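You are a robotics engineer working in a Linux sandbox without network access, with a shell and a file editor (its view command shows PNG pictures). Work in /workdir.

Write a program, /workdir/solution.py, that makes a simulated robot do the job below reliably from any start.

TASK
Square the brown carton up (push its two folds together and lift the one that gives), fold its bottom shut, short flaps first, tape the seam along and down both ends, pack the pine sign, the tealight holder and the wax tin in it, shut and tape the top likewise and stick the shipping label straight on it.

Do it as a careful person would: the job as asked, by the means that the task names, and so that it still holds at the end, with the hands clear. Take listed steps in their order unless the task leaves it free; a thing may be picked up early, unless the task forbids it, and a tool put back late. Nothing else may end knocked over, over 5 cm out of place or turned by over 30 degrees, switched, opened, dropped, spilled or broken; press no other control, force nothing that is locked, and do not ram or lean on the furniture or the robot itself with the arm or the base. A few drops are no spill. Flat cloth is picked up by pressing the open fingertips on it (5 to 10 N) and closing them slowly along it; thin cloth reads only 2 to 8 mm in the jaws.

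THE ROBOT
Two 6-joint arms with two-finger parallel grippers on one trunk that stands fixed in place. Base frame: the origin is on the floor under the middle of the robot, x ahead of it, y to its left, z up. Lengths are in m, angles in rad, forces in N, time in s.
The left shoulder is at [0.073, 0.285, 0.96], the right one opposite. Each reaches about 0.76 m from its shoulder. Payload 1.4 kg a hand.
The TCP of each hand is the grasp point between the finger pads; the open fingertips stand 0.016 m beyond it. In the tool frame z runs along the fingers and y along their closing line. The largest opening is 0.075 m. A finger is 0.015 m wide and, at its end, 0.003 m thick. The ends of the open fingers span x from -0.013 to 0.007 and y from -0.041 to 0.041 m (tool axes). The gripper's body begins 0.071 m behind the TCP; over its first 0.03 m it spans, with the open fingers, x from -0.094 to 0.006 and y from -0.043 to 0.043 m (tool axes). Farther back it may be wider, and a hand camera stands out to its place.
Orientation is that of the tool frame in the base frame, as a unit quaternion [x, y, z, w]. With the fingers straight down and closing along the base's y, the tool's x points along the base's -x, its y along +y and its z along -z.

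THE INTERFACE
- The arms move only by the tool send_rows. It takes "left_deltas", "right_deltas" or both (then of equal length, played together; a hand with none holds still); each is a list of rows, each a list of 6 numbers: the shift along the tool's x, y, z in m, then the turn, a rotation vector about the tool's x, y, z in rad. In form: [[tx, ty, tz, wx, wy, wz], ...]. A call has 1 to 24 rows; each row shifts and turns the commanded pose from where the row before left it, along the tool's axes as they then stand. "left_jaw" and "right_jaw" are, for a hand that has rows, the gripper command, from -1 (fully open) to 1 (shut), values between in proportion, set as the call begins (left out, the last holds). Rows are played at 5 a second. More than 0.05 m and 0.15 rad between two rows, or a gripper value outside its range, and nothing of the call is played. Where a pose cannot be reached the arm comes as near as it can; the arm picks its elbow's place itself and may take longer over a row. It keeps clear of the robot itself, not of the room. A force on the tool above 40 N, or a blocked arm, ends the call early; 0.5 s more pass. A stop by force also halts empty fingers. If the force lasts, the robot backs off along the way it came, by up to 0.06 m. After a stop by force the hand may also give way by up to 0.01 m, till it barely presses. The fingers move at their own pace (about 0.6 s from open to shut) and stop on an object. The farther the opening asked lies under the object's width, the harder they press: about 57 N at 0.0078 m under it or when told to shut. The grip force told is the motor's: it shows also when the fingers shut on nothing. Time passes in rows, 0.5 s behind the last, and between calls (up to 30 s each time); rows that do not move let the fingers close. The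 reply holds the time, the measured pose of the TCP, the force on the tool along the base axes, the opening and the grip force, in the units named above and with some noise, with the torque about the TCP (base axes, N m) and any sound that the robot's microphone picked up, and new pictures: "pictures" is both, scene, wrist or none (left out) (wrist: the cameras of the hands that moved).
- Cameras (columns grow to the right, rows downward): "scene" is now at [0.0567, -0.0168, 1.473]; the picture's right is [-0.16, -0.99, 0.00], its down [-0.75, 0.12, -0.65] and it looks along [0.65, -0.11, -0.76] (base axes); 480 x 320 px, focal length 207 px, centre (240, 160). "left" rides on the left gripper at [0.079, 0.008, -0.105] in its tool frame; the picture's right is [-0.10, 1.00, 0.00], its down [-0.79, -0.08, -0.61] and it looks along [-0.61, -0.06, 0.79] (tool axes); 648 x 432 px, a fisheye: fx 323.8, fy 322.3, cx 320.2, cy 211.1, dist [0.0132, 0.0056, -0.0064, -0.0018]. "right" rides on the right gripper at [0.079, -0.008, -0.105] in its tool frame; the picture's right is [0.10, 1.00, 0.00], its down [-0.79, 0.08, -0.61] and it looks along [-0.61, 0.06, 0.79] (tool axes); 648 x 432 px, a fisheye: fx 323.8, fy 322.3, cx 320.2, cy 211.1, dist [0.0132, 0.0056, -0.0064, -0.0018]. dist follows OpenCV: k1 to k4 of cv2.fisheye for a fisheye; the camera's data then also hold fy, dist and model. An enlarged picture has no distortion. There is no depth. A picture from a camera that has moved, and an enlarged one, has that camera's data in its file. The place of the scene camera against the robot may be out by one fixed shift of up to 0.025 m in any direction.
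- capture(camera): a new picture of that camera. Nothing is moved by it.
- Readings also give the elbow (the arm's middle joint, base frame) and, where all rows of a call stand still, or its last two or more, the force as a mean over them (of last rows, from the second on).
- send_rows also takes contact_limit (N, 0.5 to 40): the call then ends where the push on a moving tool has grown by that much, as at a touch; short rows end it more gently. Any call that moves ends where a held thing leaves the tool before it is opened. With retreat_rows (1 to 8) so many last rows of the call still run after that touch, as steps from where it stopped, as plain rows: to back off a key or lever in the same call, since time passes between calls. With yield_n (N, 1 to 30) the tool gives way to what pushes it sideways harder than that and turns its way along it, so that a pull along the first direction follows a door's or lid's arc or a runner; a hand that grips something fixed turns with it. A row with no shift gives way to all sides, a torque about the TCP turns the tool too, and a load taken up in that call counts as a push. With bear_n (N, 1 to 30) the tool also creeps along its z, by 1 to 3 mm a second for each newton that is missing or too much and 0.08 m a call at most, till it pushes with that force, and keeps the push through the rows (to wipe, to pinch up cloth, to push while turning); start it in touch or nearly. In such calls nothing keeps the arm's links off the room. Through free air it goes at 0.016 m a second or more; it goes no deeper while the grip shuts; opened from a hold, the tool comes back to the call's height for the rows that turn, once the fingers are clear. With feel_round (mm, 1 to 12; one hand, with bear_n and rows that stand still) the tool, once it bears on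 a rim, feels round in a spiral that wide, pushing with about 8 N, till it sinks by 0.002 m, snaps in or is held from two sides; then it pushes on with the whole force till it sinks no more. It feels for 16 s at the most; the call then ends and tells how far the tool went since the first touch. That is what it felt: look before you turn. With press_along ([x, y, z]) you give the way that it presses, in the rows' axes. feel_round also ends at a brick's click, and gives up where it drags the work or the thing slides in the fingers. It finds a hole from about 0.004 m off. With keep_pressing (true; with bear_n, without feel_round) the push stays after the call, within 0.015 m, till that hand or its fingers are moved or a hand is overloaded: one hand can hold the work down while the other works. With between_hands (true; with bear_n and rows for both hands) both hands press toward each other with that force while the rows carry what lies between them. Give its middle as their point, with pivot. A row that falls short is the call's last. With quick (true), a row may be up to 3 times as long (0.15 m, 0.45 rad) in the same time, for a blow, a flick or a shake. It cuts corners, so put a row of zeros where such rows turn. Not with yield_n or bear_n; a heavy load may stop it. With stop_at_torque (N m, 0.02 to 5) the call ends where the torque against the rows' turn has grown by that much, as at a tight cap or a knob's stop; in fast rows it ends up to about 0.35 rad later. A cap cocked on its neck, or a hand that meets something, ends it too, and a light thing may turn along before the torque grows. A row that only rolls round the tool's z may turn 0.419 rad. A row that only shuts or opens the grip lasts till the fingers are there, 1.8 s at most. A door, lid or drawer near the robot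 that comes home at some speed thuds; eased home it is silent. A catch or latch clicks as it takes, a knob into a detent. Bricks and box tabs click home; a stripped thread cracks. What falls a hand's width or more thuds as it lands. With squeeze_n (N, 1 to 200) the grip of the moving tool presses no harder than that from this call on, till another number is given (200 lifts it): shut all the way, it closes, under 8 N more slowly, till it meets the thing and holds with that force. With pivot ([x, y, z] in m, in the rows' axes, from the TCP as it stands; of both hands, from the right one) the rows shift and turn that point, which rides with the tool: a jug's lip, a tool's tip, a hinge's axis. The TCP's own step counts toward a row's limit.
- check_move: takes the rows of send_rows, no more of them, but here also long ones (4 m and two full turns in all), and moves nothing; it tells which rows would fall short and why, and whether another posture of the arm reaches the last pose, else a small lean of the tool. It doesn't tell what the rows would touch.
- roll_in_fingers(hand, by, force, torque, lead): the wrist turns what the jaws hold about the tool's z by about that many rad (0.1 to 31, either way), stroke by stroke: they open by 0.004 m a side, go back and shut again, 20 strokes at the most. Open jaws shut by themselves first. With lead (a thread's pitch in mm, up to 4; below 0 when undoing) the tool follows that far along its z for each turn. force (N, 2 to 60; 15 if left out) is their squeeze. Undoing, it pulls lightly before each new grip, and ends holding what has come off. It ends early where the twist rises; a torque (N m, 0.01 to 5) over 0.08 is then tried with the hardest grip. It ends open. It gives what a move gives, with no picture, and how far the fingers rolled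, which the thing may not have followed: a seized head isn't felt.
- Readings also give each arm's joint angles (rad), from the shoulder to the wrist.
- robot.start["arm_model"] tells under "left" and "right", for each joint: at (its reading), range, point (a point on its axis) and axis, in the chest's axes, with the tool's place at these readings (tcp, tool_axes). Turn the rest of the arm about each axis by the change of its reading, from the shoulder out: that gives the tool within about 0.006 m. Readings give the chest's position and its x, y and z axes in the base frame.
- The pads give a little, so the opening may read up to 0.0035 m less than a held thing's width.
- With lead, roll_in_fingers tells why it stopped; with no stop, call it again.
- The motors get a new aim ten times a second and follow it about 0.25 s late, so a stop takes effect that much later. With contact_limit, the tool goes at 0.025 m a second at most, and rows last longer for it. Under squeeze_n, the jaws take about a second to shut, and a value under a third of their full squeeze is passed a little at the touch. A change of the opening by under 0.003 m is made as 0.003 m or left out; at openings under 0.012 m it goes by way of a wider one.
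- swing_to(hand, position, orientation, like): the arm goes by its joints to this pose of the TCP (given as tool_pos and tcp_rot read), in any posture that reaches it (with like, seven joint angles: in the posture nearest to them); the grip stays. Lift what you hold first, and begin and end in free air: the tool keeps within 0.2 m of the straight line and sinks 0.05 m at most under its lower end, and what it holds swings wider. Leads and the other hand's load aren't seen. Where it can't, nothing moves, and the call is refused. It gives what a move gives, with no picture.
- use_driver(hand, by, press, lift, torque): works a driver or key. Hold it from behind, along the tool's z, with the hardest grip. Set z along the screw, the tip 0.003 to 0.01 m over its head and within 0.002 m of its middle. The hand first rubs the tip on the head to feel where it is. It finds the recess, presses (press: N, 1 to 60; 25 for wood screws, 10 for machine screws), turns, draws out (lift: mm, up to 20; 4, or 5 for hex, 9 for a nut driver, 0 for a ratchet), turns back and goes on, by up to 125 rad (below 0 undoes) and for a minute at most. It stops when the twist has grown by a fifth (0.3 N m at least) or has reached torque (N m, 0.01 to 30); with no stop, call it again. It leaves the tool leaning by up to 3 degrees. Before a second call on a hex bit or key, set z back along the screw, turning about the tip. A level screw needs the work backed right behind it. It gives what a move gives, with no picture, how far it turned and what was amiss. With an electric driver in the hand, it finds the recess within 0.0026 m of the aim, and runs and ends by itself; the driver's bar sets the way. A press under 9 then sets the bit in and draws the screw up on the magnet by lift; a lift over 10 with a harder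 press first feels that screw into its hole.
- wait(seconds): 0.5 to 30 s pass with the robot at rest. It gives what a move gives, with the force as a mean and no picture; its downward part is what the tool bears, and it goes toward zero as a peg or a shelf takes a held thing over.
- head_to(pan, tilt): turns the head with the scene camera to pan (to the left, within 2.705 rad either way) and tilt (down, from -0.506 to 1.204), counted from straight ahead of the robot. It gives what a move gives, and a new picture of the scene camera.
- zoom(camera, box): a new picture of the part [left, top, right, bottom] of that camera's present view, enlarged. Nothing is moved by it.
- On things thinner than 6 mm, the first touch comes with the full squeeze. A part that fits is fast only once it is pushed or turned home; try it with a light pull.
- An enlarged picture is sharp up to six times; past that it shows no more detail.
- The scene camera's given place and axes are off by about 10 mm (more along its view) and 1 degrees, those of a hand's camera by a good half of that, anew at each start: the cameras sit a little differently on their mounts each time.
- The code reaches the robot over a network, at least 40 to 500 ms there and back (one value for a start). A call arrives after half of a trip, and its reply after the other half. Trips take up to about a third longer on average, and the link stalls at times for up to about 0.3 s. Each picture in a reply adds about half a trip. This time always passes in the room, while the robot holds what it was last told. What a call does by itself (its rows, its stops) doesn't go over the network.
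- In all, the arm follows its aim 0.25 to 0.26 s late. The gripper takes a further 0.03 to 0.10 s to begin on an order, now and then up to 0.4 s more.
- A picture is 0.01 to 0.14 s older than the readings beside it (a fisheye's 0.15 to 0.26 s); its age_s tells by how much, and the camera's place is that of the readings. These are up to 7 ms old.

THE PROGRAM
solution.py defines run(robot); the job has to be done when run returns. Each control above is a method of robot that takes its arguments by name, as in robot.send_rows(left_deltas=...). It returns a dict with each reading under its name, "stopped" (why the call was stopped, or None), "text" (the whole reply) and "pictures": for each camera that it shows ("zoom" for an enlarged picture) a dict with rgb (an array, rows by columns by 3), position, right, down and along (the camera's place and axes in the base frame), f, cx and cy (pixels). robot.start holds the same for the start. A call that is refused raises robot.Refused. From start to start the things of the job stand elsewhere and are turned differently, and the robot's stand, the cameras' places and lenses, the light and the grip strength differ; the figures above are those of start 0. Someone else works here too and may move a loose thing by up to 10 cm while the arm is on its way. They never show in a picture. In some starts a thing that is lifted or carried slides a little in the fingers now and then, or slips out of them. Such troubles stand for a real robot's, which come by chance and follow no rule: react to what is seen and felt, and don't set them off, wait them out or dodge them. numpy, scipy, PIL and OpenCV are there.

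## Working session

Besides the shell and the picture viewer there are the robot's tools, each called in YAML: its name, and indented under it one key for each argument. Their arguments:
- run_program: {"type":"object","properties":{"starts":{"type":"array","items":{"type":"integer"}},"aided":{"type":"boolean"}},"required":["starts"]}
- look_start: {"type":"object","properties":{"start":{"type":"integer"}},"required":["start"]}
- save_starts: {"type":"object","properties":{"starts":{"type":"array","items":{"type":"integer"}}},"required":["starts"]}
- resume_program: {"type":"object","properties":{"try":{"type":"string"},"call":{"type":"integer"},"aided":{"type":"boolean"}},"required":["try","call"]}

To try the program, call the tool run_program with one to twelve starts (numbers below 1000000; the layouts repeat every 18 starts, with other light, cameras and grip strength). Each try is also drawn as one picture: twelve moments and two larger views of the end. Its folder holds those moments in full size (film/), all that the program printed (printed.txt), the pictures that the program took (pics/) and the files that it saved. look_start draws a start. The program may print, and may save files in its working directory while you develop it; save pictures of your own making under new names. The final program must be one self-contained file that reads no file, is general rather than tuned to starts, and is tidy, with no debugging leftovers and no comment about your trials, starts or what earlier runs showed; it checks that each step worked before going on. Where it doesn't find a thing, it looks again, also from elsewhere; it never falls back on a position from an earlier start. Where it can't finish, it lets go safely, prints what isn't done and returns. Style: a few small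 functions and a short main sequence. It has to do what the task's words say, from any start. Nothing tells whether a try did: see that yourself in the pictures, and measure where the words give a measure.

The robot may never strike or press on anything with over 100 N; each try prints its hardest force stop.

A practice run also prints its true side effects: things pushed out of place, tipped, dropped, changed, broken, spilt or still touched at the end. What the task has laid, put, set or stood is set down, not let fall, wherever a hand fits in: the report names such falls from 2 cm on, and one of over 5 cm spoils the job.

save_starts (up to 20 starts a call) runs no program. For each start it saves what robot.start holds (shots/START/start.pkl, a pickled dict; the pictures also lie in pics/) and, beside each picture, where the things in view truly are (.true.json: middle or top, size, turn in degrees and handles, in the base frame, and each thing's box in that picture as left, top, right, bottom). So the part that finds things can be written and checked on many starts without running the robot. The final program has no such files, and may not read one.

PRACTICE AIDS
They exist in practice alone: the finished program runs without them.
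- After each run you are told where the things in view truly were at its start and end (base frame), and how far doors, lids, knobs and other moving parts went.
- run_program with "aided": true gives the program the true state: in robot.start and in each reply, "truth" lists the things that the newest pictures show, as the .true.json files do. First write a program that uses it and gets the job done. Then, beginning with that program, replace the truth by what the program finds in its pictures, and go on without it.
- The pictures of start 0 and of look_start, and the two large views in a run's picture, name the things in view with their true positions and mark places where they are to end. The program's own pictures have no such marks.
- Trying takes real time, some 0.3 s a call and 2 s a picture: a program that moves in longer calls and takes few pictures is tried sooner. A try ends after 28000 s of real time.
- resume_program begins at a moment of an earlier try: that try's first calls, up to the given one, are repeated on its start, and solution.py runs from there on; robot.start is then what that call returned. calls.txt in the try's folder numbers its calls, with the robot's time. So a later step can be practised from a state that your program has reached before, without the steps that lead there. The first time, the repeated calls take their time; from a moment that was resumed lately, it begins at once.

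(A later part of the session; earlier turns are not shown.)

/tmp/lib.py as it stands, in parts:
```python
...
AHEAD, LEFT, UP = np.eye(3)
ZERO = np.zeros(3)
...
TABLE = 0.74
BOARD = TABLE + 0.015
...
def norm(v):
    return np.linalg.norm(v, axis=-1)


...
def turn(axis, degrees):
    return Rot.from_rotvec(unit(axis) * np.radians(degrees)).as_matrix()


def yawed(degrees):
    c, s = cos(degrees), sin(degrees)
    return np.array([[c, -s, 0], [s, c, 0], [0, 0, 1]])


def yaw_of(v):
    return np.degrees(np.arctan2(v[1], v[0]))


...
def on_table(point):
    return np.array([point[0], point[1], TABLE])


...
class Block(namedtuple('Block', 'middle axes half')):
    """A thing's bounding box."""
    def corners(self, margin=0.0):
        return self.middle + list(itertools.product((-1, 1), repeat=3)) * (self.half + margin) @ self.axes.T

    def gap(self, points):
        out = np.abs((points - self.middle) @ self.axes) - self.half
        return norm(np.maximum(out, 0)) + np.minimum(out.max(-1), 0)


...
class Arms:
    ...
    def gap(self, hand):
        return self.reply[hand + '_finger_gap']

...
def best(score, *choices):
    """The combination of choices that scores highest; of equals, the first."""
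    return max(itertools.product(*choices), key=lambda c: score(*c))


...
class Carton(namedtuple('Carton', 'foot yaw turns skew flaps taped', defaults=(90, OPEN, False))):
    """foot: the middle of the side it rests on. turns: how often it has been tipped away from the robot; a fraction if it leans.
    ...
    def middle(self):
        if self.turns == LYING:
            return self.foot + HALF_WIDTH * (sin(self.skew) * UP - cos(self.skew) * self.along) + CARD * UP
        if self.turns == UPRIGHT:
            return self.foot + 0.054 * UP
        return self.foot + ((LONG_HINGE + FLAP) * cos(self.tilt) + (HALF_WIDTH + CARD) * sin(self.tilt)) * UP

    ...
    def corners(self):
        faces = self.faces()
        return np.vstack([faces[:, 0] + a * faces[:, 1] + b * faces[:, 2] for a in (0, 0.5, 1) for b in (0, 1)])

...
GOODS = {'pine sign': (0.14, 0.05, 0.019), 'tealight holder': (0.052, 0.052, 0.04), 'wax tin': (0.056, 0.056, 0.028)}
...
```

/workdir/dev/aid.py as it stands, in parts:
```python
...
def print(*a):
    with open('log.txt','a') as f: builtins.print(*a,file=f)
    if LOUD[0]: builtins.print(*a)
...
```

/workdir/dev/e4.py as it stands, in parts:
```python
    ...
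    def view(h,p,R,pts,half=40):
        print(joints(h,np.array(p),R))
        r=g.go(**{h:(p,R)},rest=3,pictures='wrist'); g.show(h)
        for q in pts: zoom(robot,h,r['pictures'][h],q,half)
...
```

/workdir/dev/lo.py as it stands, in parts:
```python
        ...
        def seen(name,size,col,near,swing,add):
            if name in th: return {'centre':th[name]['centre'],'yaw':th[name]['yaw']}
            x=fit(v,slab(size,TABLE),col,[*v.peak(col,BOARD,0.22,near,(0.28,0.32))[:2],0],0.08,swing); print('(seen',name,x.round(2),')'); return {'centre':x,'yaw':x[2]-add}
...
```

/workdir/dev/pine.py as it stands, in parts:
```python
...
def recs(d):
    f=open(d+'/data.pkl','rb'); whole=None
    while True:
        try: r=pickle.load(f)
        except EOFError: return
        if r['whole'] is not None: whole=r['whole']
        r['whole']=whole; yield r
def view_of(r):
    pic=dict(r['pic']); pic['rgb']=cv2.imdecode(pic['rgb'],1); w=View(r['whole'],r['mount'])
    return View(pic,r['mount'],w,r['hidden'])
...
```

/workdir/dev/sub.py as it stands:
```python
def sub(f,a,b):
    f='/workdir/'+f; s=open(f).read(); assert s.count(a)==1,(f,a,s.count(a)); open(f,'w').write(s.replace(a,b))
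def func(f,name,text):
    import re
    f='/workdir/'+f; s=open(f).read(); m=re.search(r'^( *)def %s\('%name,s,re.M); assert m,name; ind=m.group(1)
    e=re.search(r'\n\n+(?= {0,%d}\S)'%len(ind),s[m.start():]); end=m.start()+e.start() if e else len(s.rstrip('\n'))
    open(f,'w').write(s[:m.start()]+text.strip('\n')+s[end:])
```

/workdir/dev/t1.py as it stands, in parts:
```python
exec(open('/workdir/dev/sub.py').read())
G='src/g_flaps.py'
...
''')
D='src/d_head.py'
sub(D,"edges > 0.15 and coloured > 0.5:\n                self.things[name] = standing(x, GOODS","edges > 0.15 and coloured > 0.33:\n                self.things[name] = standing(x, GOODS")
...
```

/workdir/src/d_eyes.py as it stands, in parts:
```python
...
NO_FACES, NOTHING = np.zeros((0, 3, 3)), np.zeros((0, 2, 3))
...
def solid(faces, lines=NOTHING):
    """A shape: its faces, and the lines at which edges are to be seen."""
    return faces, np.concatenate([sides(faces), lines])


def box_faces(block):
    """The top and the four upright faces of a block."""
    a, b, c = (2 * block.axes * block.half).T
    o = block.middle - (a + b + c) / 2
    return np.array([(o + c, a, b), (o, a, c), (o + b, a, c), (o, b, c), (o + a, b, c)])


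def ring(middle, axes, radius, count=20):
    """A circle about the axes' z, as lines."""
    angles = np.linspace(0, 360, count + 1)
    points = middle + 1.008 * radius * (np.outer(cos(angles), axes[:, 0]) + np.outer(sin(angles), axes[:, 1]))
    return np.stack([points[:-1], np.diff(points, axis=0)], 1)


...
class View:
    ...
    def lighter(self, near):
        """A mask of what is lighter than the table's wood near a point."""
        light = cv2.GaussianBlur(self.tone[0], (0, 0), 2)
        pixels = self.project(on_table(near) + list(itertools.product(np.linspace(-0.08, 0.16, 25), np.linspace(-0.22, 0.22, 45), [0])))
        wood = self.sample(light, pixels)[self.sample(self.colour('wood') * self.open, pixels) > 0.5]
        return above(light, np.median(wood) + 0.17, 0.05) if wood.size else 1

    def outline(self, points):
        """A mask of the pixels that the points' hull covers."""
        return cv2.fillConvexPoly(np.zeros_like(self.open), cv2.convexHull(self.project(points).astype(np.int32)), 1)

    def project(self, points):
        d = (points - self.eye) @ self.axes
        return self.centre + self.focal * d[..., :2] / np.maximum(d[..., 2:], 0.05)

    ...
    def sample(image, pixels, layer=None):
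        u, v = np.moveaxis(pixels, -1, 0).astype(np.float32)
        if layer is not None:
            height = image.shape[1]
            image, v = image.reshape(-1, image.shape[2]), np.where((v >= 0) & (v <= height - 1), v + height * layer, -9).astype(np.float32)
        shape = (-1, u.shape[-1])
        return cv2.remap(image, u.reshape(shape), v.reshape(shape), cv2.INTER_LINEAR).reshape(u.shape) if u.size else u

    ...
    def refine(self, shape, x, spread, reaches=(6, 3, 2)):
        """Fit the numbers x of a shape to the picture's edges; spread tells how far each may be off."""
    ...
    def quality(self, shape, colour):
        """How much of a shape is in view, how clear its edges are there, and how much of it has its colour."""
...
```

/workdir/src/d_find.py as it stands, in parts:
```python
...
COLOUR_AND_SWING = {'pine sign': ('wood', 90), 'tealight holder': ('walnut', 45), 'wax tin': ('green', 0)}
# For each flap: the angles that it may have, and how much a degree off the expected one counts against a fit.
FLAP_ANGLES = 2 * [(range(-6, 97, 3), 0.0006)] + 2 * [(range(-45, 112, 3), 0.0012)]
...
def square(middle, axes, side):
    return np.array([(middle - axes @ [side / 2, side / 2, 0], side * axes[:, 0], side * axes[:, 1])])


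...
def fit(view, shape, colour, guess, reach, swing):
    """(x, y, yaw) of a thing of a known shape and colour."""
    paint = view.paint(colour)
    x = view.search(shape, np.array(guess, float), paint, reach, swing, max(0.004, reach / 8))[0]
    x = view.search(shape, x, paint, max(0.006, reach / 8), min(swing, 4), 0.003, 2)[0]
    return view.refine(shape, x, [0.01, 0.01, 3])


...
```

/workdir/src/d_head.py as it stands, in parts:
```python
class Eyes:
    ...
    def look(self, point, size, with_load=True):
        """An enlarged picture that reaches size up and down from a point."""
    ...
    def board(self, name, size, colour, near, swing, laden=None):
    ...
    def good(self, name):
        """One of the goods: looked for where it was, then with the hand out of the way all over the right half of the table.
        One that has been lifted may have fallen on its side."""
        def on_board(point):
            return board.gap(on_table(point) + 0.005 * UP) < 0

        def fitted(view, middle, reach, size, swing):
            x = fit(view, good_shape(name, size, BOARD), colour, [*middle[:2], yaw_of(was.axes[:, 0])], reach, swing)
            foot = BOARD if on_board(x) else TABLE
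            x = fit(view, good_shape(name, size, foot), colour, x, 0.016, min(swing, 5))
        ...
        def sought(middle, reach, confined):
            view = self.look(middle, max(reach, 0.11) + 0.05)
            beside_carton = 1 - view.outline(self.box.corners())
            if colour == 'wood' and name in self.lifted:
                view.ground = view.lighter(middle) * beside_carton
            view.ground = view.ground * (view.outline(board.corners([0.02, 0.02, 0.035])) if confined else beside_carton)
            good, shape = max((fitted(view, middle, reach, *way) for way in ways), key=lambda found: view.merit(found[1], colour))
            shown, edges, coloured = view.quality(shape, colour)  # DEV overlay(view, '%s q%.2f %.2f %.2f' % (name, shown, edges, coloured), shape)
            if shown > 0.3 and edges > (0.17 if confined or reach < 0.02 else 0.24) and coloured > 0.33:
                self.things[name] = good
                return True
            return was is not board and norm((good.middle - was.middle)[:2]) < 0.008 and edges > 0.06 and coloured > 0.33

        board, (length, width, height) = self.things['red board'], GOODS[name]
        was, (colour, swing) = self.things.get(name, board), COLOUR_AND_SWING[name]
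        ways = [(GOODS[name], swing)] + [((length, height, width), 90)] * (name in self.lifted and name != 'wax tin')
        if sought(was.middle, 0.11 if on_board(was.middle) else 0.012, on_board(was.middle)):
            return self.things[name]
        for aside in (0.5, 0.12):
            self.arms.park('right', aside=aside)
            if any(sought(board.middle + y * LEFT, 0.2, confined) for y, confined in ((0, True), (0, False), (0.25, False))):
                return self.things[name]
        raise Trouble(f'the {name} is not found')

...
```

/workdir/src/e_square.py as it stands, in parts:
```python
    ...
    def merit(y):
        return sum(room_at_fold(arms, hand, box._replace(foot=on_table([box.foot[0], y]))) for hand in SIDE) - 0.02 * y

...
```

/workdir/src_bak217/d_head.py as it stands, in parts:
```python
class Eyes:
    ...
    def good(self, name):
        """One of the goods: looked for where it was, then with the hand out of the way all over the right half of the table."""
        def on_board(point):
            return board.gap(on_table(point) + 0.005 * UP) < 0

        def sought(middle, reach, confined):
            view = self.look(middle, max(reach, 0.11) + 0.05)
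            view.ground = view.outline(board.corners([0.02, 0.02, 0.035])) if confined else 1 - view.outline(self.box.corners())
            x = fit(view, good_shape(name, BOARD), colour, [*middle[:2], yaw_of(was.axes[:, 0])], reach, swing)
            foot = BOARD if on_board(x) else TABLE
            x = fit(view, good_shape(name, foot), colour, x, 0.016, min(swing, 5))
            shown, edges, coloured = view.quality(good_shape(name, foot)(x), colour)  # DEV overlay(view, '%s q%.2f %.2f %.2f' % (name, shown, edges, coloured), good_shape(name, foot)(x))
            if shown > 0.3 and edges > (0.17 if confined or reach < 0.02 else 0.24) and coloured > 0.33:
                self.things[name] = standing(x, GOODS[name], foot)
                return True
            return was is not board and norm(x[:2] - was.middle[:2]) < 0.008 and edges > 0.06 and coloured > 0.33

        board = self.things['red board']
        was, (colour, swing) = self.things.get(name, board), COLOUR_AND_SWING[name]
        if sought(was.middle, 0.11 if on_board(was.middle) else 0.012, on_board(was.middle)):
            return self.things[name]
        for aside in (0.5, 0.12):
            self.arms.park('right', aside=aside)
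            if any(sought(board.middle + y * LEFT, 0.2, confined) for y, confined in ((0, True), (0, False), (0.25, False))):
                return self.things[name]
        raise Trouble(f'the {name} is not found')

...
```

```bash
cd /workdir; sed -n 1,347p src/b_arms.py
```

```text
# ---------------------------------------------------------------- the arms

LOW = np.array([-2.5, -1.536, 0.3, -1.536, -1.536, -2.059])
HIGH = np.array([2.5, 2.059, 3.054, 1.536, 1.536, 2.059])
EASY_LOW = np.where(np.arange(6) == 2, 0.8, LOW)  # a straighter elbow makes the joints' friction read as a large force
DRAG = np.array([0.005, 0.016, 0.019, 0.02, 0.018, 0.013])
STIFFNESS = np.array([80.0, 80, 80, 10, 10, 10])
PLATE = Block(np.array([-0.04, 0, 0.875]), np.eye(3), np.array([0.2, 0.42, 0.022]))
PALM = [(x, y, -0.085, 0.016) for x in (-0.08, -0.044, -0.008) for y in (-0.035, 0, 0.035)]
PALM += [(0.085, 0, -0.112, 0.022), (0.04, 0, -0.12, 0.01), (-0.044, 0, -0.11, 0.03), (-0.044, 0, -0.166, 0.03)]
FINGER = np.array([(-0.044, 0.034, -0.068, 0.014), (-0.032, 0.021, -0.046, 0.014), (-0.018, 0.008, -0.022, 0.011)])
BODY_BALLS = 11 + len(PALM) + 2 * len(FINGER) + 2


# How far each arm's six joints and its shoulder are from what the robot takes them to be; see Eyes.gauge_arms.
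AS_TOLD = np.zeros(9)
FAULTS = dict.fromkeys(SIDE, AS_TOLD)


def shoulder(hand, fault):
    return fault[6:] + [0.06, 0.3 * SIDE[hand], 0.96]


def chain(hand, q, fault=None):
    """The tool's place and axes, and points along the arm, for the motors' angles q."""
    fault = FAULTS[hand] if fault is None else fault
    yaw, lift, elbow, pitch, side, roll = np.moveaxis(q + fault[:6], -1, 0)[..., None]
    out = np.cos(yaw) * AHEAD + np.sin(yaw) * LEFT

    def ray(angle):
        return np.cos(angle) * out + np.sin(angle) * UP

    fore = np.pi / 2 - lift - elbow
    points = [shoulder(hand, fault) + 0.02 * out]
    for length, angle in ((0.264, fore + elbow), (0.06, fore + np.pi / 2), (0.245, fore), (0.074, fore - pitch)):
        points.append(points[-1] + length * ray(angle))
    z = np.cos(side) * ray(fore - pitch) + np.sin(side) * np.cross(UP, out)
    under = ray(fore - pitch - np.pi / 2)
    x = np.cos(roll) * under + np.sin(roll) * np.cross(z, under)
    return points[-1] + 0.044 * x + 0.1662 * z, np.stack([x, np.cross(z, x), z], -1), points


def solve(hand, tcp, axes, fault=None):
    """The motors' angles for a pose, and by how much the tightest joint keeps within its range."""
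    fault = FAULTS[hand] if fault is None else fault
    x, z = axes[..., 0], axes[..., 2]
    w = tcp - 0.1662 * z - 0.044 * x - shoulder(hand, fault)
    out = unit(w * [1, 1, 0])
    side = np.arcsin(np.clip((z * np.cross(UP, out)).sum(-1), -1, 1))
    dip = np.arctan2(-z[..., 2], (z * out).sum(-1))
    r, h = norm(w[..., :2]) - 0.02 - 0.074 * np.cos(dip), w[..., 2] + 0.074 * np.sin(dip)
    a, b, d = 0.264, np.hypot(0.245, 0.06), np.hypot(r, h)
    upper = np.arctan2(h, r) + np.arccos(np.clip((a * a + d * d - b * b) / (2 * a * d), -1, 1))
    fore = np.arctan2(h - a * np.sin(upper), r - a * np.cos(upper)) - np.arctan2(0.06, 0.245)
    under = -np.sin(dip)[..., None] * out - np.cos(dip)[..., None] * UP
    roll = np.arctan2((x * np.cross(z, under)).sum(-1), (x * under).sum(-1))
    q = np.stack([np.arctan2(w[..., 1], w[..., 0]), np.pi / 2 - upper, upper - fore, dip + fore, side, roll], -1) - fault[:6]
    return q, np.minimum(np.minimum(q - LOW, HIGH - q).min(-1), 10 * (a + b - d))


def joints(hand, poses):
    return solve(hand, np.array([p.tcp for p in poses]), np.array([p.axes for p in poses]))


def jacobian(hand, q, at):
    tcp, axes, _ = chain(hand, q + 1e-4 * np.eye(7, 6))
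    points = tcp + axes @ at
    return (points[:6] - points[6]) / 1e-4


def sag(hand, q):
    """How far the joints hang below their motors, by their play and under the arm's weight."""
    tcp, axes, (root, elbow, bend, wrist, knuckle) = chain(hand, q + 1e-4 * np.eye(7, 6))
    energy = (7.4 * (root + elbow) + 4.9 * (bend + wrist) + 3.9 * (wrist + knuckle) + 7.8 * (tcp + axes @ [-0.035, 0, -0.105])) @ UP
    torque = (energy[6] - energy[:6]) / 1e-4
    return 0.06 * torque / STIFFNESS + 0.004 * np.tanh(torque / 0.1)


def balls(hand, q, opening=0.0, held=(), fault=None):
    """Balls (x, y, z, radius) that fill the arm, the hand and what it holds, all but the fingertips."""
    tcp, axes, (root, elbow, bend, wrist, knuckle) = chain(hand, q, fault)
    fingers = [(FINGER + [0, opening / 2, 0, 0]) * [1, k, 1, 1] for k in (-1, 1)]
    tool = np.vstack([PALM, *fingers, np.reshape(held, (-1, 4))])
    links = [(root, elbow, k, 0.042) for k in (0.4, 0.7, 1)] + [(bend, wrist, k / 6, 0.037) for k in range(7)]
    links += [(wrist, knuckle, 0.6, 0.042)]
    middles = np.concatenate([np.stack([a + k * (b - a) for a, b, k, _ in links], -2),
                              tcp[..., None, :] + tool[:, :3] @ np.swapaxes(axes, -1, -2)], -2)
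    radii = np.broadcast_to([link[3] for link in links] + list(tool[:, 3]), middles.shape[:-1])
    return np.concatenate([middles, radii[..., None]], -1)


def apart(a, b):
    a, b = a[..., :, None, :], b[..., None, :, :]
    return (norm(a[..., :3] - b[..., :3]) - a[..., 3] - b[..., 3]).min((-1, -2))


class Arm:
    """One soft arm. It is led ahead of its joints' friction and bent by the force that is wanted."""

    def __init__(self, name, q):
        self.name = name
        self.opening = 0.075
        self.take()
        self.restart(q)

    def pose(self, q):
        return chain(self.name, q + sag(self.name, q))[:2]

    def restart(self, q, sure=False):
        tcp, axes = self.pose(q)
        self.command, self.aim, self.sure = chain(self.name, q, AS_TOLD)[:2], Pose(tcp + axes @ TIP, axes), sure
        self.lead, self.bias = np.zeros(6), ZERO

    def take(self, held=(), weight=0.0, weight_at=ZERO, origin=None):
        """Note the load, as balls in the tool's axes, and the pose in which it was taken."""
        self.held, self.weight, self.weight_at, self.origin = held, weight, weight_at, origin

    def balls(self, q):
        tips = [(-0.003, k * self.opening / 2, 0.008, 0.01) for k in (-1, 1)]
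        return balls(self.name, q, self.opening, [*tips, *self.held])

    def row(self, aim):
        """Step the command toward aim, and give that step as a row."""
        before, q = joints(self.name, [self.aim, aim])[0]
        self.aim, self.lead = aim, np.clip(self.lead + 8 * (q - before), -DRAG, DRAG)
        torque = jacobian(self.name, q, aim.at) @ aim.force + self.weight * jacobian(self.name, q, self.weight_at) @ UP
        q = solve(self.name, aim.tcp + self.bias, aim.axes)[0] - sag(self.name, q) + self.lead + torque / STIFFNESS
        tcp, axes, _ = chain(self.name, np.clip(q, LOW + 0.02, HIGH - 0.02), AS_TOLD)
        p, R = self.command
        shift, spin = R.T @ (tcp - p), Rot.from_matrix(R.T @ axes).as_rotvec()
        k = 1 / max(1, norm(shift) / 0.049, norm(spin) / 0.148)
        self.command = p + k * R @ shift, R @ Rot.from_rotvec(k * spin).as_matrix()
        return [float(k * v) for v in (*shift, *spin)]


def of_hand(value, hand):
    return value.get(hand) if isinstance(value, dict) else value


def between(a, b, k):
    start = a.tcp + a.axes @ b.at
    spin = Rot.from_matrix(a.axes.T @ b.axes).as_rotvec()
    return Pose(start + k * (b.point - start), a.axes @ Rot.from_rotvec(k * spin).as_matrix(),
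                a.force + k * (b.force - a.force), b.at)


def row_count(a, b, step):
    shift = norm(a.tcp + a.axes @ b.at - b.point) / step
    spin = Rot.from_matrix(a.axes.T @ b.axes).magnitude() / min(0.13, 0.06 + 3 * step)
    return int(np.ceil(max(1, shift, spin, norm(b.force - a.force) / 2.5) - 1e-6))


class Arms:
    """Both arms, the newest readings, and the things that the arms have to keep clear of."""

    def __init__(self, robot):
        self.robot, self.reply, self.things, self.heard = robot, robot.start, {}, set()
        self.arm = {hand: Arm(hand, self.angles(hand)) for hand in SIDE}
        self.chance = np.random.default_rng(0)

    def angles(self, hand):
        return solve(hand, np.array(self.reply[hand + '_tool_pos']), Rot.from_quat(self.reply[hand + '_tcp_rot']).as_matrix(), AS_TOLD)[0]

    def reading(self, hand):
        return self.arm[hand].pose(self.angles(hand))

    def aim(self, hand):
        return self.arm[hand].aim

    def where(self, hand, at=None):
        tcp, axes = self.reading(hand)
        return tcp + axes @ (self.aim(hand).at if at is None else at)

    def lag(self, hand):
        return self.aim(hand).point - self.where(hand)

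    def held_up(self, hand):
        return (self.where(hand, ZERO) - self.aim(hand).tcp)[2]

    def span(self):
        return norm(self.where('left') - self.where('right'))

    def gap(self, hand):
        return self.reply[hand + '_finger_gap']

    def body(self, hand):
        return self.arm[hand].balls(self.angles(hand))

    def move(self, step=0.03, rest=0, opening=None, **ways):
        """Lead each named hand through its pose or list of poses; two hands keep in step."""
        ways, aims = {h: [self.aim(h)] + ([w] if isinstance(w, Pose) else list(w)) for h, w in ways.items()}, []
        for i in range(1, min(map(len, ways.values()))):
            count = max(row_count(w[i - 1], w[i], step) for w in ways.values())
            aims += [{hand: between(w[i - 1], w[i], (k + 1) / count) for hand, w in ways.items()} for k in range(count)]
        aims += aims[-1:] * rest
        jaws = {hand: of_hand(opening, hand) for hand in ways if of_hand(opening, hand) is not None}
        for hand, width in jaws.items():
            self.arm[hand].opening = width
        while aims:
            aims = aims[self.play(aims[:24], jaws):]

    def play(self, aims, jaws):
        """Send one row for each of the aims, and tell how many were played. That open fingers lose touch is no trouble."""
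        arms = [self.arm[hand] for hand in aims[0]]
        self.reply = self.robot.send_rows(**{arm.name + '_deltas': [arm.row(aim[arm.name]) for aim in aims] for arm in arms},
                                          **{hand + '_jaw': 1 - width / 0.0375 for hand, width in jaws.items()})
        self.heard.update(re.findall(r'\w+', ' '.join(re.findall(r'^heard.*', self.reply['text'], re.M))))
        short = re.findall(r'(\w+) hand out of reach.*?: row ([\d, ]+).*?short by ([\d.]+)', self.reply['text'])
        if not self.reply['stopped'] and all(len(rows.split()) * float(by) < 0.015 for _, rows, by in short):
            for hand, _, _ in short:
                self.arm[hand].sure = False
            return len(aims)
        lost = re.search(r'row (\d+) \((\w+) hand\): the held thing left', self.reply['stopped'] or '')
        if lost and lost[2] in SIDE and self.arm[lost[2]].opening > 0:
            for hand, arm in self.arm.items():
                arm.command, arm.aim = chain(hand, self.angles(hand), AS_TOLD)[:2], aims[:int(lost[1])][-1].get(hand, arm.aim)
            return int(lost[1])
        for hand, arm in self.arm.items():
            arm.sure = False
            if lost or arm in arms:
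                arm.restart(self.angles(hand))
        raise Trouble('the arm was stopped: ' + (self.reply['stopped'] or 'out of reach'))

    def grip(self, **openings):
        self.move(rest=4, opening=openings, **{hand: self.aim(hand) for hand in openings})

    def trim(self, hand, *directions):
        """Make up for what the hand lags behind its aim, in all directions or in the given ones."""
        lag, arm = self.lag(hand), self.arm[hand]
        arm.bias = np.clip(arm.bias + 0.8 * (sum(d * (d @ lag) for d in directions) if directions else lag), -0.03, 0.03)

    def reach(self, step=0.012, **poses):
        """Move hands through free air to their poses, and make up for what they fall short."""
        self.move(step=step, rest=1, **poses)
        for _ in range(2):
            if max(norm(self.lag(hand)) for hand in poses) < 0.005:
                return
            for hand in poses:
                self.trim(hand)
            self.move(rest=2, **poses)

    def clearance(self, body, ignore=()):
        middles, radii = body[..., :3], body[..., 3]
        gaps = [thing.gap(middles) for name, thing in self.things.items() if name not in ignore]
        gaps = np.min([middles[..., 2] - TABLE, PLATE.gap(middles), *gaps], 0) - radii
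        return np.minimum(gaps.min(-1), apart(body[..., :2, :], body[..., 11:, :]))

    def room(self, ignore=(), opening=0.0, **ways):
        """How much room (m) the arms have in the tightest of these poses; a joint near its end counts as tight."""
        rooms, bodies = [], []
        for hand, poses in ways.items():
            q, margin = joints(hand, poses)
            width = of_hand(opening, hand)
            bodies.append(balls(hand, q, width, self.arm[hand].held))
            believed = balls(hand, q, width, fault=AS_TOLD)
            rooms += [margin.min() / 6, self.clearance(bodies[-1], ignore).min(), (PLATE.gap(believed[..., :3]) - believed[..., 3]).min()]
        return min(rooms + [apart(*bodies).min() + 0.01] if len(bodies) == 2 else rooms)

    def route(self, hand, goal, other, ignore):
        """Joint angles along a smooth way to goal that keeps clear of the things and of the other arm's way."""
        arm, t = self.arm[hand], np.linspace(0, 1, len(other))[:, None]
        a, b = np.clip(joints(hand, [arm.aim, goal])[0], LOW, HIGH)
        low = np.min([a, b, EASY_LOW], 0)

        def way(bends):
            return np.clip(a + t * (b - a) + 3 * t * (1 - t) * ((1 - t) * bends[:, :1] + t * bends[:, 1:]), low, HIGH)

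        def shortfall(bends):
            body = arm.balls(way(bends))
            gaps = np.minimum(self.clearance(body, ignore), apart(body[..., 5::2, :], other[..., 5::2, :]) - 0.015)
            need = np.minimum(gaps[0, 0] + 0.12 * t.T, gaps[0, -1] + 0.12 * (1 - t.T))
            return np.maximum(np.minimum(need, 0.03) - gaps, 0).max(1)

        raised = np.array([joints(hand, [pose.back(0.02).moved(by * UP) for pose in (arm.aim, goal)])[0] for by in (0.05, 0.12)])
        tries = np.concatenate([np.zeros((1, 2, 6)), raised - [(2 * a + b) / 3, (a + 2 * b) / 3]])
        for spread in (0.35, 0.35, 0.25, 0.25, 0.15, 0.15, 0.1, 0.1):
            best = tries[None, np.argmin(100 * shortfall(tries) + 0.2 * norm(tries).sum(1))]
            if shortfall(best)[0] < 0.002:
                break
            tries = np.concatenate([best, best + spread * self.chance.normal(size=(100, 2, 6))])
        return way(best)[0]

    def travel(self, opening=None, ignore=(), **goals):
        """Bring hands through free air to their goals, and settle them there."""
        for hand in goals:
            self.arm[hand].opening = max(self.arm[hand].opening, of_hand(opening, hand) or 0)
            if not self.arm[hand].sure:
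                self.resume(hand)
        bodies, ways = {hand: np.repeat(self.body(hand)[None], 17, 0) for hand in SIDE}, {}
        for hand, goal in goals.items():
            ways[hand] = self.route(hand, goal, bodies[OTHER[hand]], ignore)
            bodies[hand] = self.arm[hand].balls(ways[hand])
            self.arm[hand].bias = ZERO
        stride = max(np.abs(np.diff(q, axis=0)).max() for q in ways.values())
        every = max(k for k in (1, 2, 4) if k == 1 or k * stride < 0.12)
        for hand, q in ways.items():
            tcp, axes, _ = chain(hand, q[every:-1:every])
            ways[hand] = [Pose(p, R, ZERO, ZERO) for p, R in zip(tcp, axes)] + [goals[hand]]
        self.move(step=0.045, rest=1, opening=opening, **ways)
        for hand in goals:
            self.trim(hand)

    def resume(self, hand):
        """Tell the arm its pose anew, as the command is not known after a stop."""
        q = np.clip(self.angles(hand), LOW + 0.02, HIGH - 0.02)
        tcp, axes, _ = chain(hand, q, AS_TOLD)
        with contextlib.suppress(self.robot.Refused):
            self.reply = self.robot.swing_to(hand=hand, position=tcp.tolist(), orientation=Rot.from_matrix(axes).as_quat().tolist())
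            self.arm[hand].restart(q, sure=True)

    def withdraw(self, *hands, by=0.04):
        """Ease off, and draw the fingers back and up out of the work."""
        aims = {hand: self.aim(hand).pushing(ZERO) for hand in hands}
        self.move(step=0.015, **{hand: [aim, aim.back(by).moved(0.4 * by * UP)] for hand, aim in aims.items()})

    def set_down(self, hand, pose, opening, above=0.045):
        """Lower the load at a pose till it is borne, and let it go."""
        self.travel(**{hand: pose.moved(above * UP)})
        for height in (0.022, 0.011, 0.002, -0.007):
            self.move(step=0.006, rest=1, **{hand: pose.moved(height * UP)})  # DEV log(self, 'down %.0f held up %.0f F%s' % (1000 * height, 1000 * self.held_up(hand), fmt(self.reply[hand + '_force'])))
            if self.held_up(hand) > 0.006:
                break
        pose = pose.moved((height + self.held_up(hand) - 0.002) * UP)
        self.arm[hand].take()
        self.move(**{hand: pose})
        self.grip(**{hand: opening})
        self.move(step=0.02, **{hand: pose.back(0.08)})

    def park(self, *hands, aside=0.5):
        """Take hands up and aside, out of the head's view."""
        self.travel(**{h: Pose(np.array([0.22, aside * SIDE[h], 0.975]), down(np.interp(aside, [0.1, 0.5], [-45, 50]) * SIDE[h])) for h in hands or SIDE})


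def down(yaw=0.0):
    """Fingers straight down, the hand's camera on the side that is nearest at yaw 0."""
    return yawed(yaw) @ np.diag([-1.0, 1, -1])


def in_step(*moments):
    return {hand: [moment[hand] for moment in moments] for hand in moments[0]}


def best(score, *choices):
    """The combination of choices that scores highest; of equals, the first."""
    return max(itertools.product(*choices), key=lambda c: score(*c))
```

```bash
cd /workdir; grep -n "^def fit(" -A12 src/d_find.py; grep -n "class Block" -A22 src/a_geometry.py; grep -n "def approach" -A18 src/*.py; grep -n "good_shape\|COLOUR_AND" dev/*.py | head; cat dev/sub.py; cat dev/m3.py; grep -n "def restore" -A14 dev/aid.py; grep -n "def save" -A8 dev/aid.py
```

```text
97:def fit(view, shape, colour, guess, reach, swing):
98-    """(x, y, yaw) of a thing of a known shape and colour."""
99-    paint = view.paint(colour)
100-    x = view.search(shape, np.array(guess, float), paint, reach, swing, max(0.004, reach / 8))[0]
101-    x = view.search(shape, x, paint, max(0.006, reach / 8), min(swing, 4), 0.003, 2)[0]
102-    return view.refine(shape, x, [0.01, 0.01, 3])
103-
104-
105-def fit_carton(view, box, reach=0.024, swing=10, stiff=False):
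106-    """The carton near a guess; a stiff one keeps its skew and its flaps."""
107-    shape, paint = carton_shape(box), view.paint('card')
108-
109-    def varied(x, index, values):
94:class Block(namedtuple('Block', 'middle axes half')):
95-    """A thing's bounding box."""
96-
97-    def corners(self, margin=0.0):
98-        return self.middle + list(itertools.product((-1, 1), repeat=3)) * (self.half + margin) @ self.axes.T
99-
100-    def gap(self, points):
101-        out = np.abs((points - self.middle) @ self.axes) - self.half
102-        return norm(np.maximum(out, 0)) + np.minimum(out.max(-1), 0)
103-
104-
src/e_square.py:13:def approach(arms, look, poses, **how):
src/e_square.py-14-    """Bring hands to their poses before a thing, and follow it if it has been moved meanwhile. A look may send them out of the way."""
src/e_square.py-15-    def near(a, b):
src/e_square.py-16-        return all(norm(a[hand].point - b[hand].point) < limit for hand in a)
src/e_square.py-17-
src/e_square.py-18-    thing = look()
src/e_square.py-19-    for limit in (0.015, 0.02, 0.025, 0.025):
src/e_square.py-20-        goals = poses(thing)
src/e_square.py-21-        arms.travel(**goals, **how)
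src/e_square.py-22-        thing = look()
src/e_square.py-23-        if near(goals, poses(thing)):
src/e_square.py-24-            if not near(goals, {hand: arms.aim(hand) for hand in goals}):
src/e_square.py-25-                arms.travel(**poses(thing), **how)
src/e_square.py-26-            return thing
src/e_square.py-27-    raise Trouble('it does not stay in its place')
src/e_square.py-28-
src/e_square.py-29-
src/e_square.py-30-def board_gaps(arms, box):
src/e_square.py-31-    corners = box.corners() * [1, 1, 0] + (TABLE + 0.007) * UP
dev/p2.py:5:            v=d['view'](); t=d['th']['wax tin']; n='wax tin'; x=fit(v,good_shape(n,BOARD),'green',[t['centre'][0]+0.03,t['centre'][1]-0.02,0],0.11,0); x=fit(v,good_shape(n,BOARD),'green',x,0.016,0)
dev/p2.py:6:            print(d['call'],(1000*(x[:2]-t['centre'][:2])).round(),np.round(v.quality(good_shape(n,BOARD)(x),'green'),2))
def sub(f,a,b):
    f='/workdir/'+f; s=open(f).read(); assert s.count(a)==1,(f,a,s.count(a)); open(f,'w').write(s.replace(a,b))
def func(f,name,text):
    import re
    f='/workdir/'+f; s=open(f).read(); m=re.search(r'^( *)def %s\('%name,s,re.M); assert m,name; ind=m.group(1)
    e=re.search(r'\n\n+(?= {0,%d}\S)'%len(ind),s[m.start():]); end=m.start()+e.start() if e else len(s.rstrip('\n'))
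    open(f,'w').write(s[:m.start()]+text.strip('\n')+s[end:])
LOUD=[1]; TRIES=1
_pl=Arms.play
def play(s,aims,jaws):
    if not SPLITROWS[0] or 'right' not in aims[0]: return _pl(s,aims,jaws)
    if CALLS[0]>185: raise Trouble("enough")
    for a in aims:
        _pl(s,[a],jaws); q=s.angles('right'); p,R=s.arm['right'].command
        print('  R lag',fmt(1000*s.lag('right')),'F',fmt(s.reply['right_force']),'want',fmt(a['right'].force),'q',q.round(2),'dq',(solve('right',p,R,AS_TOLD)[0]-q).round(3))
    return len(aims)
SPLITROWS=[0]
Arms.play=play
_ap=approach
def approach(*a,**k):
    r=_ap(*a,**k); SPLITROWS[0]=1; return r
def main(arms,eyes):
    global FIRST_PUSHES
    restore('243_start353')
    FIRST_PUSHES=((FLAT,9,5,6),)
    try: push_folds(arms,eyes,38)
    except Trouble as t: print(t)
174:def restore(run):
175-    import glob; p=np.r_[EYE[0].arms.angles('left'),EYE[0].arms.angles('right')]
176-    st=min((pickle.load(open(f,'rb')) for f in glob.glob('/workdir/runs/%s/s_*.pkl'%(run if '_' in run else run+'_*'))),key=lambda st:0.01*abs(st.get('time',0)-EYE[0].arms.reply['time'])+0.3*norm(st['q']-p)); FAULTS.update(st['faults']); e=EYE[0]; a=e.arms; e.__dict__.update(st['e']); e.box=Carton(*e.box); e.lying_gun=Gun(*e.lying_gun); e.whole=View(st['whole'],e.mount)
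177-    a.things.update({k:Block(*t) for k,t in st['things'].items()}); CALLS[0]=st['calls']; e.gun_places={k:Gun(*v) for k,v in st['more'].items()}; STEP[0]=st.get('step',0)
178-    if abs(st['time']-a.reply['time'])>0.6: print('RESTORE MISMATCH',st['time'],a.reply['time'])
179-    for h in SIDE: a.arm[h].__dict__.update(st['arm'][h]); a.arm[h].aim=Pose(*a.arm[h].aim); a.arm[h].origin=a.arm[h].origin and Pose(*a.arm[h].origin)
180-def run(robot):
181-    import traceback
182-    robot=Counted(robot); arms=Arms(robot)
183-    EYE.append(EYES(robot,arms))
184-    try: main(arms,EYE[0])
185-    except Trouble as e: say('#%d TROUBLE %s'%(CALLS[0],e))
186-    except Exception: say(traceback.format_exc()[-700:])
187-    robot.head_to(pan=2.5,tilt=-0.4)
188-EYES=DevEyes
165:def save(name=None):
166-    e=EYE[0]; a=e.arms
167-    if e.whole is None: return
168-    st=dict(e={k:(tuple(v) if isinstance(v,tuple) else v) for k,v in e.__dict__.items() if k in('mount','box','site','table_edge','lying_gun','label_side','pan','lifted')},whole=e.whole.picture,
169-        things={k:tuple(t) for k,t in a.things.items()},arm={h:{k:(tuple(v) if k in ('aim','origin') and v is not None else v) for k,v in a.arm[h].__dict__.items()} for h in SIDE},calls=CALLS[0],time=a.reply['time'],at=np.r_[a.reading('left')[0],a.reading('right')[0]],
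170-        more={k:tuple(v) for k,v in e.gun_places.items()},step=STEP[0],faults=dict(FAULTS),q=np.r_[a.angles('left'),a.angles('right')])
171-    pickle.dump(st,open('s_%d.pkl'%CALLS[0],'wb'))
172-    if name: log(a,'saved '+name)
173-MORE={}
```

```bash
cd /workdir; cp -r src src_bak247; cat > /tmp/e1.py <<'EOF'
exec(open('/workdir/dev/sub.py').read())
sub('src/d_find.py',"# For each flap: the angles","# The pitches and rolls at which a good that has fallen may lie.\nTUMBLES = ((0, 20), (0, 45), (0, 70), (0, 90), (10, 0), (12, 15), (12, -15))\n# For each flap: the angles")
func('src/d_find.py','good_shape','''
def resting(x, size, foot):
    """A block, by (x, y, yaw) and perhaps a pitch and a roll, whose lowest corner is at height foot."""
    pitch, roll = (*x[3:], 0, 0)[:2]
    axes, half = yawed(x[2]) @ turn(LEFT, pitch) @ turn(AHEAD, roll), np.array(size) / 2
    return Block(np.array([x[0], x[1], foot + np.abs(axes[2]) @ half]), axes, half)


def righted(block):
    """The same block, told so that its z points up the most."""
    quarters = best(lambda k: (block.axes @ turn(AHEAD, 90 * k))[2, 2], range(4))[0]
    return Block(block.middle, block.axes @ turn(AHEAD, 90 * quarters), block.half[[0, 2, 1]] if quarters % 2 else block.half)


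def good_shape(name, foot):
    def shape(x):
        block = resting(x, GOODS[name], foot)
        height = 2 * block.half[2] * block.axes[:, 2]
        top = block.middle + height / 2
        if name == 'wax tin':
            rim = ring(top, block.axes, 0.028, 16)
            wall = np.concatenate([ring(top, block.axes, 0.027, 16), np.tile(-height, (16, 1, 1))], 1)
            return np.vstack([wall, square(top, block.axes, 0.039), square(top - height, block.axes, 0.039)]), np.vstack([rim, rim - [height, ZERO]])
        return solid(box_faces(righted(block)), ring(top, block.axes, 0.0204) if name == 'tealight holder' and len(x) == 3 else NOTHING)
    return shape
''')
sub('src/d_find.py','''    return view.refine(shape, x, [0.01, 0.01, 3])
''','''    return view.refine(shape, x, [0.01, 0.01, 3, 6, 6][:len(x)])


def over(board, point):
    return board.gap(on_table(point) + 0.005 * UP) < 0


def fit_good(view, name, board, guess, reach, fallen):
    """A good on its board or beside it, and its shape. One that has fallen may lie aslant or on its side."""
    def fitted(x, reach, swing):
        x = fit(view, good_shape(name, BOARD), colour, x, reach, swing)
        block = resting(x, GOODS[name], BOARD)
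        foot = BOARD if over(board, block.middle - block.axes @ (block.half * np.clip(8 * block.axes[2], -1, 1))) else TABLE
        x = fit(view, good_shape(name, foot), colour, x, 0.016, min(swing, 5))
        return righted(resting(x, GOODS[name], foot)), good_shape(name, foot)(x)

    colour, swing = COLOUR_AND_SWING[name]
    level, shape = fitted(guess, reach, swing)
    tumbled = [fitted([*level.middle[:2], 0, *tilt], 0.02, 180) for tilt in TUMBLES if fallen and view.quality(shape, colour)[2] > 0.25]
    return max([(level, shape), *tumbled], key=lambda found: view.merit(found[1], colour) * (1.2 if found[0] is level else 1))
''')
s=open('/workdir/src/d_head.py').read()
a=s.index('        """One of the goods: looked for'); b=s.index("            view = self.look(middle, max(reach, 0.11) + 0.05)")
s=s[:a]+'        """One of the goods: looked for where it was, then with the hand out of the way all over the right half of the table."""\n        def sought(middle, reach, confined):\n'+s[b:]
open('/workdir/src/d_head.py','w').write(s)
sub('src/d_head.py',"            good, shape = max((fitted(view, middle, reach, *way) for way in ways), key=lambda found: view.merit(found[1], colour))\n","            good, shape = fit_good(view, name, board, [*middle[:2], yaw_of(was.axes[:, 0])], reach, name in self.lifted)\n")
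sub('src/d_head.py','''        board, (length, width, height) = self.things['red board'], GOODS[name]
        was, (colour, swing) = self.things.get(name, board), COLOUR_AND_SWING[name]
        ways = [(GOODS[name], swing)] + [((length, height, width), 90)] * (name in self.lifted and name != 'wax tin')
        if sought(was.middle, 0.11 if on_board(was.middle) else 0.012, on_board(was.middle)):
''','''        board, colour = self.things['red board'], COLOUR_AND_SWING[name][0]
        was = self.things.get(name, board)
        if sought(was.middle, 0.11 if over(board, was.middle) else 0.012, over(board, was.middle)):
''')
EOF
python3 /tmp/e1.py; grep -n "def over\b\|def over(\|\bover\b *=" src/*.py
cat > dev/tum.py <<'EOF'
import sys,time; sys.argv,runs=sys.argv[:1],sys.argv[1:]
exec(open('/workdir/dev/pine.py').read().split("if __name__")[0])
from multiprocessing import Pool
def job(d):
    out=[]; seen=set(); rng=np.random.default_rng(0)
    for r in recs(d):
        if r['tag']!='sought' or r['call']<380: continue
        T={t['name']:t for t in r['truth'] or []}; v=None
        for name in GOODS:
            t=T.get(name)
            if not t: continue
            c=np.array(t['centre']); box=Carton(*r['box'])
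            key=(name,*np.round(c*50),)
            flat=t['tilt']<3
            if c[2]<0.7 or box.block().gap(c)<0.01 or sum(k[:4]==key for k in seen)>=(1 if flat else 2) or (flat and rng.random()<0.6): continue
            v=v or view_of(r); v.ground=1
            if v.sample(v.open,v.project(c[None]))[0]<0.5 or v.sample(v.outline(box.corners()),v.project(c[None]))[0]>0.5: continue
            seen.add((*key,r['call'])); board=Block(*r['things']['red board']); colour=COLOUR_AND_SWING[name][0]
            bc=1-v.outline(box.corners())
            if colour=='wood': v.ground=v.lighter(c)*bc
            v.ground=v.ground*bc; t0=time.time()
            g,s=fit_good(v,name,board,[*(c[:2]+0.03*rng.normal(size=2)),0],0.11,True)
            p,ps=fit_good(v,name,board,[*(c[:2]+0.03*rng.normal(size=2)),0],0.11,False)
            e=1000*(g.middle-c); tilt=np.degrees(np.arccos(min(1,g.axes[2,2]))); side=abs(2*g.half[2]-GOODS[name][2])>0.001
            out.append((flat,flat and tilt<0.1 and not side and norm(e)<8,'%s #%d %s true tilt %d | err %s tilt %d%s q %s | plain err %s q %s  %.1fs f%d'%(d[-3:],r['call'],name[:4],t['tilt'],e.round(),tilt,' side'*side,np.round(v.quality(s,colour),2),(1000*(p.middle-c)).round(),np.round(v.quality(ps,colour),2),time.time()-t0,v.focal)))
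    return out
ds=[d for run in runs for d in sorted(glob.glob('/workdir/runs/%s*'%run))]
out=sum(Pool(2).map(job,ds),[])
print('flat',sum(o[0] for o in out),'right',sum(o[1] for o in out))
for o in sorted(out,key=lambda o:o[0]):
    if not o[1]: print(o[2])
EOF
time OMP_NUM_THREADS=1 python3 dev/tum.py 247_start
```

```text
src/d_find.py:121:def over(board, point):multiprocessing.pool.RemoteTraceback: 
"""
Traceback (most recent call last):
  File "/workdir/dev/tum.py", line 25, in job
    out.append((flat,flat and tilt<0.1 and not side and norm(e)<8,'%s #%d %s true tilt %d | err %s tilt %d%s q %s | plain err %s q %s  %.1fs f%d'%(d[-3:],r['call'],name[:4],t['tilt'],e.round(),tilt,' side'*side,np.round(v.quality(s,colour),2),(1000*(p.middle-c)).round(),np.round(v.quality(ps,colour),2),time.time()-t0,v.focal)))
                                                                                                                                                                                                      ~~~~~~~^~~~~
TypeError: can't multiply sequence by non-int of type 'numpy.bool'
"""

The above exception was the direct cause of the following exception:

Traceback (most recent call last):
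  File "/workdir/dev/tum.py", line 28, in <module>
    out=sum(Pool(2).map(job,ds),[])
            ~~~~~~~~~~~^^^^^^^^
TypeError: can't multiply sequence by non-int of type 'numpy.bool'

real	0m5.381s
user	0m8.343s
sys	0m1.164s
```

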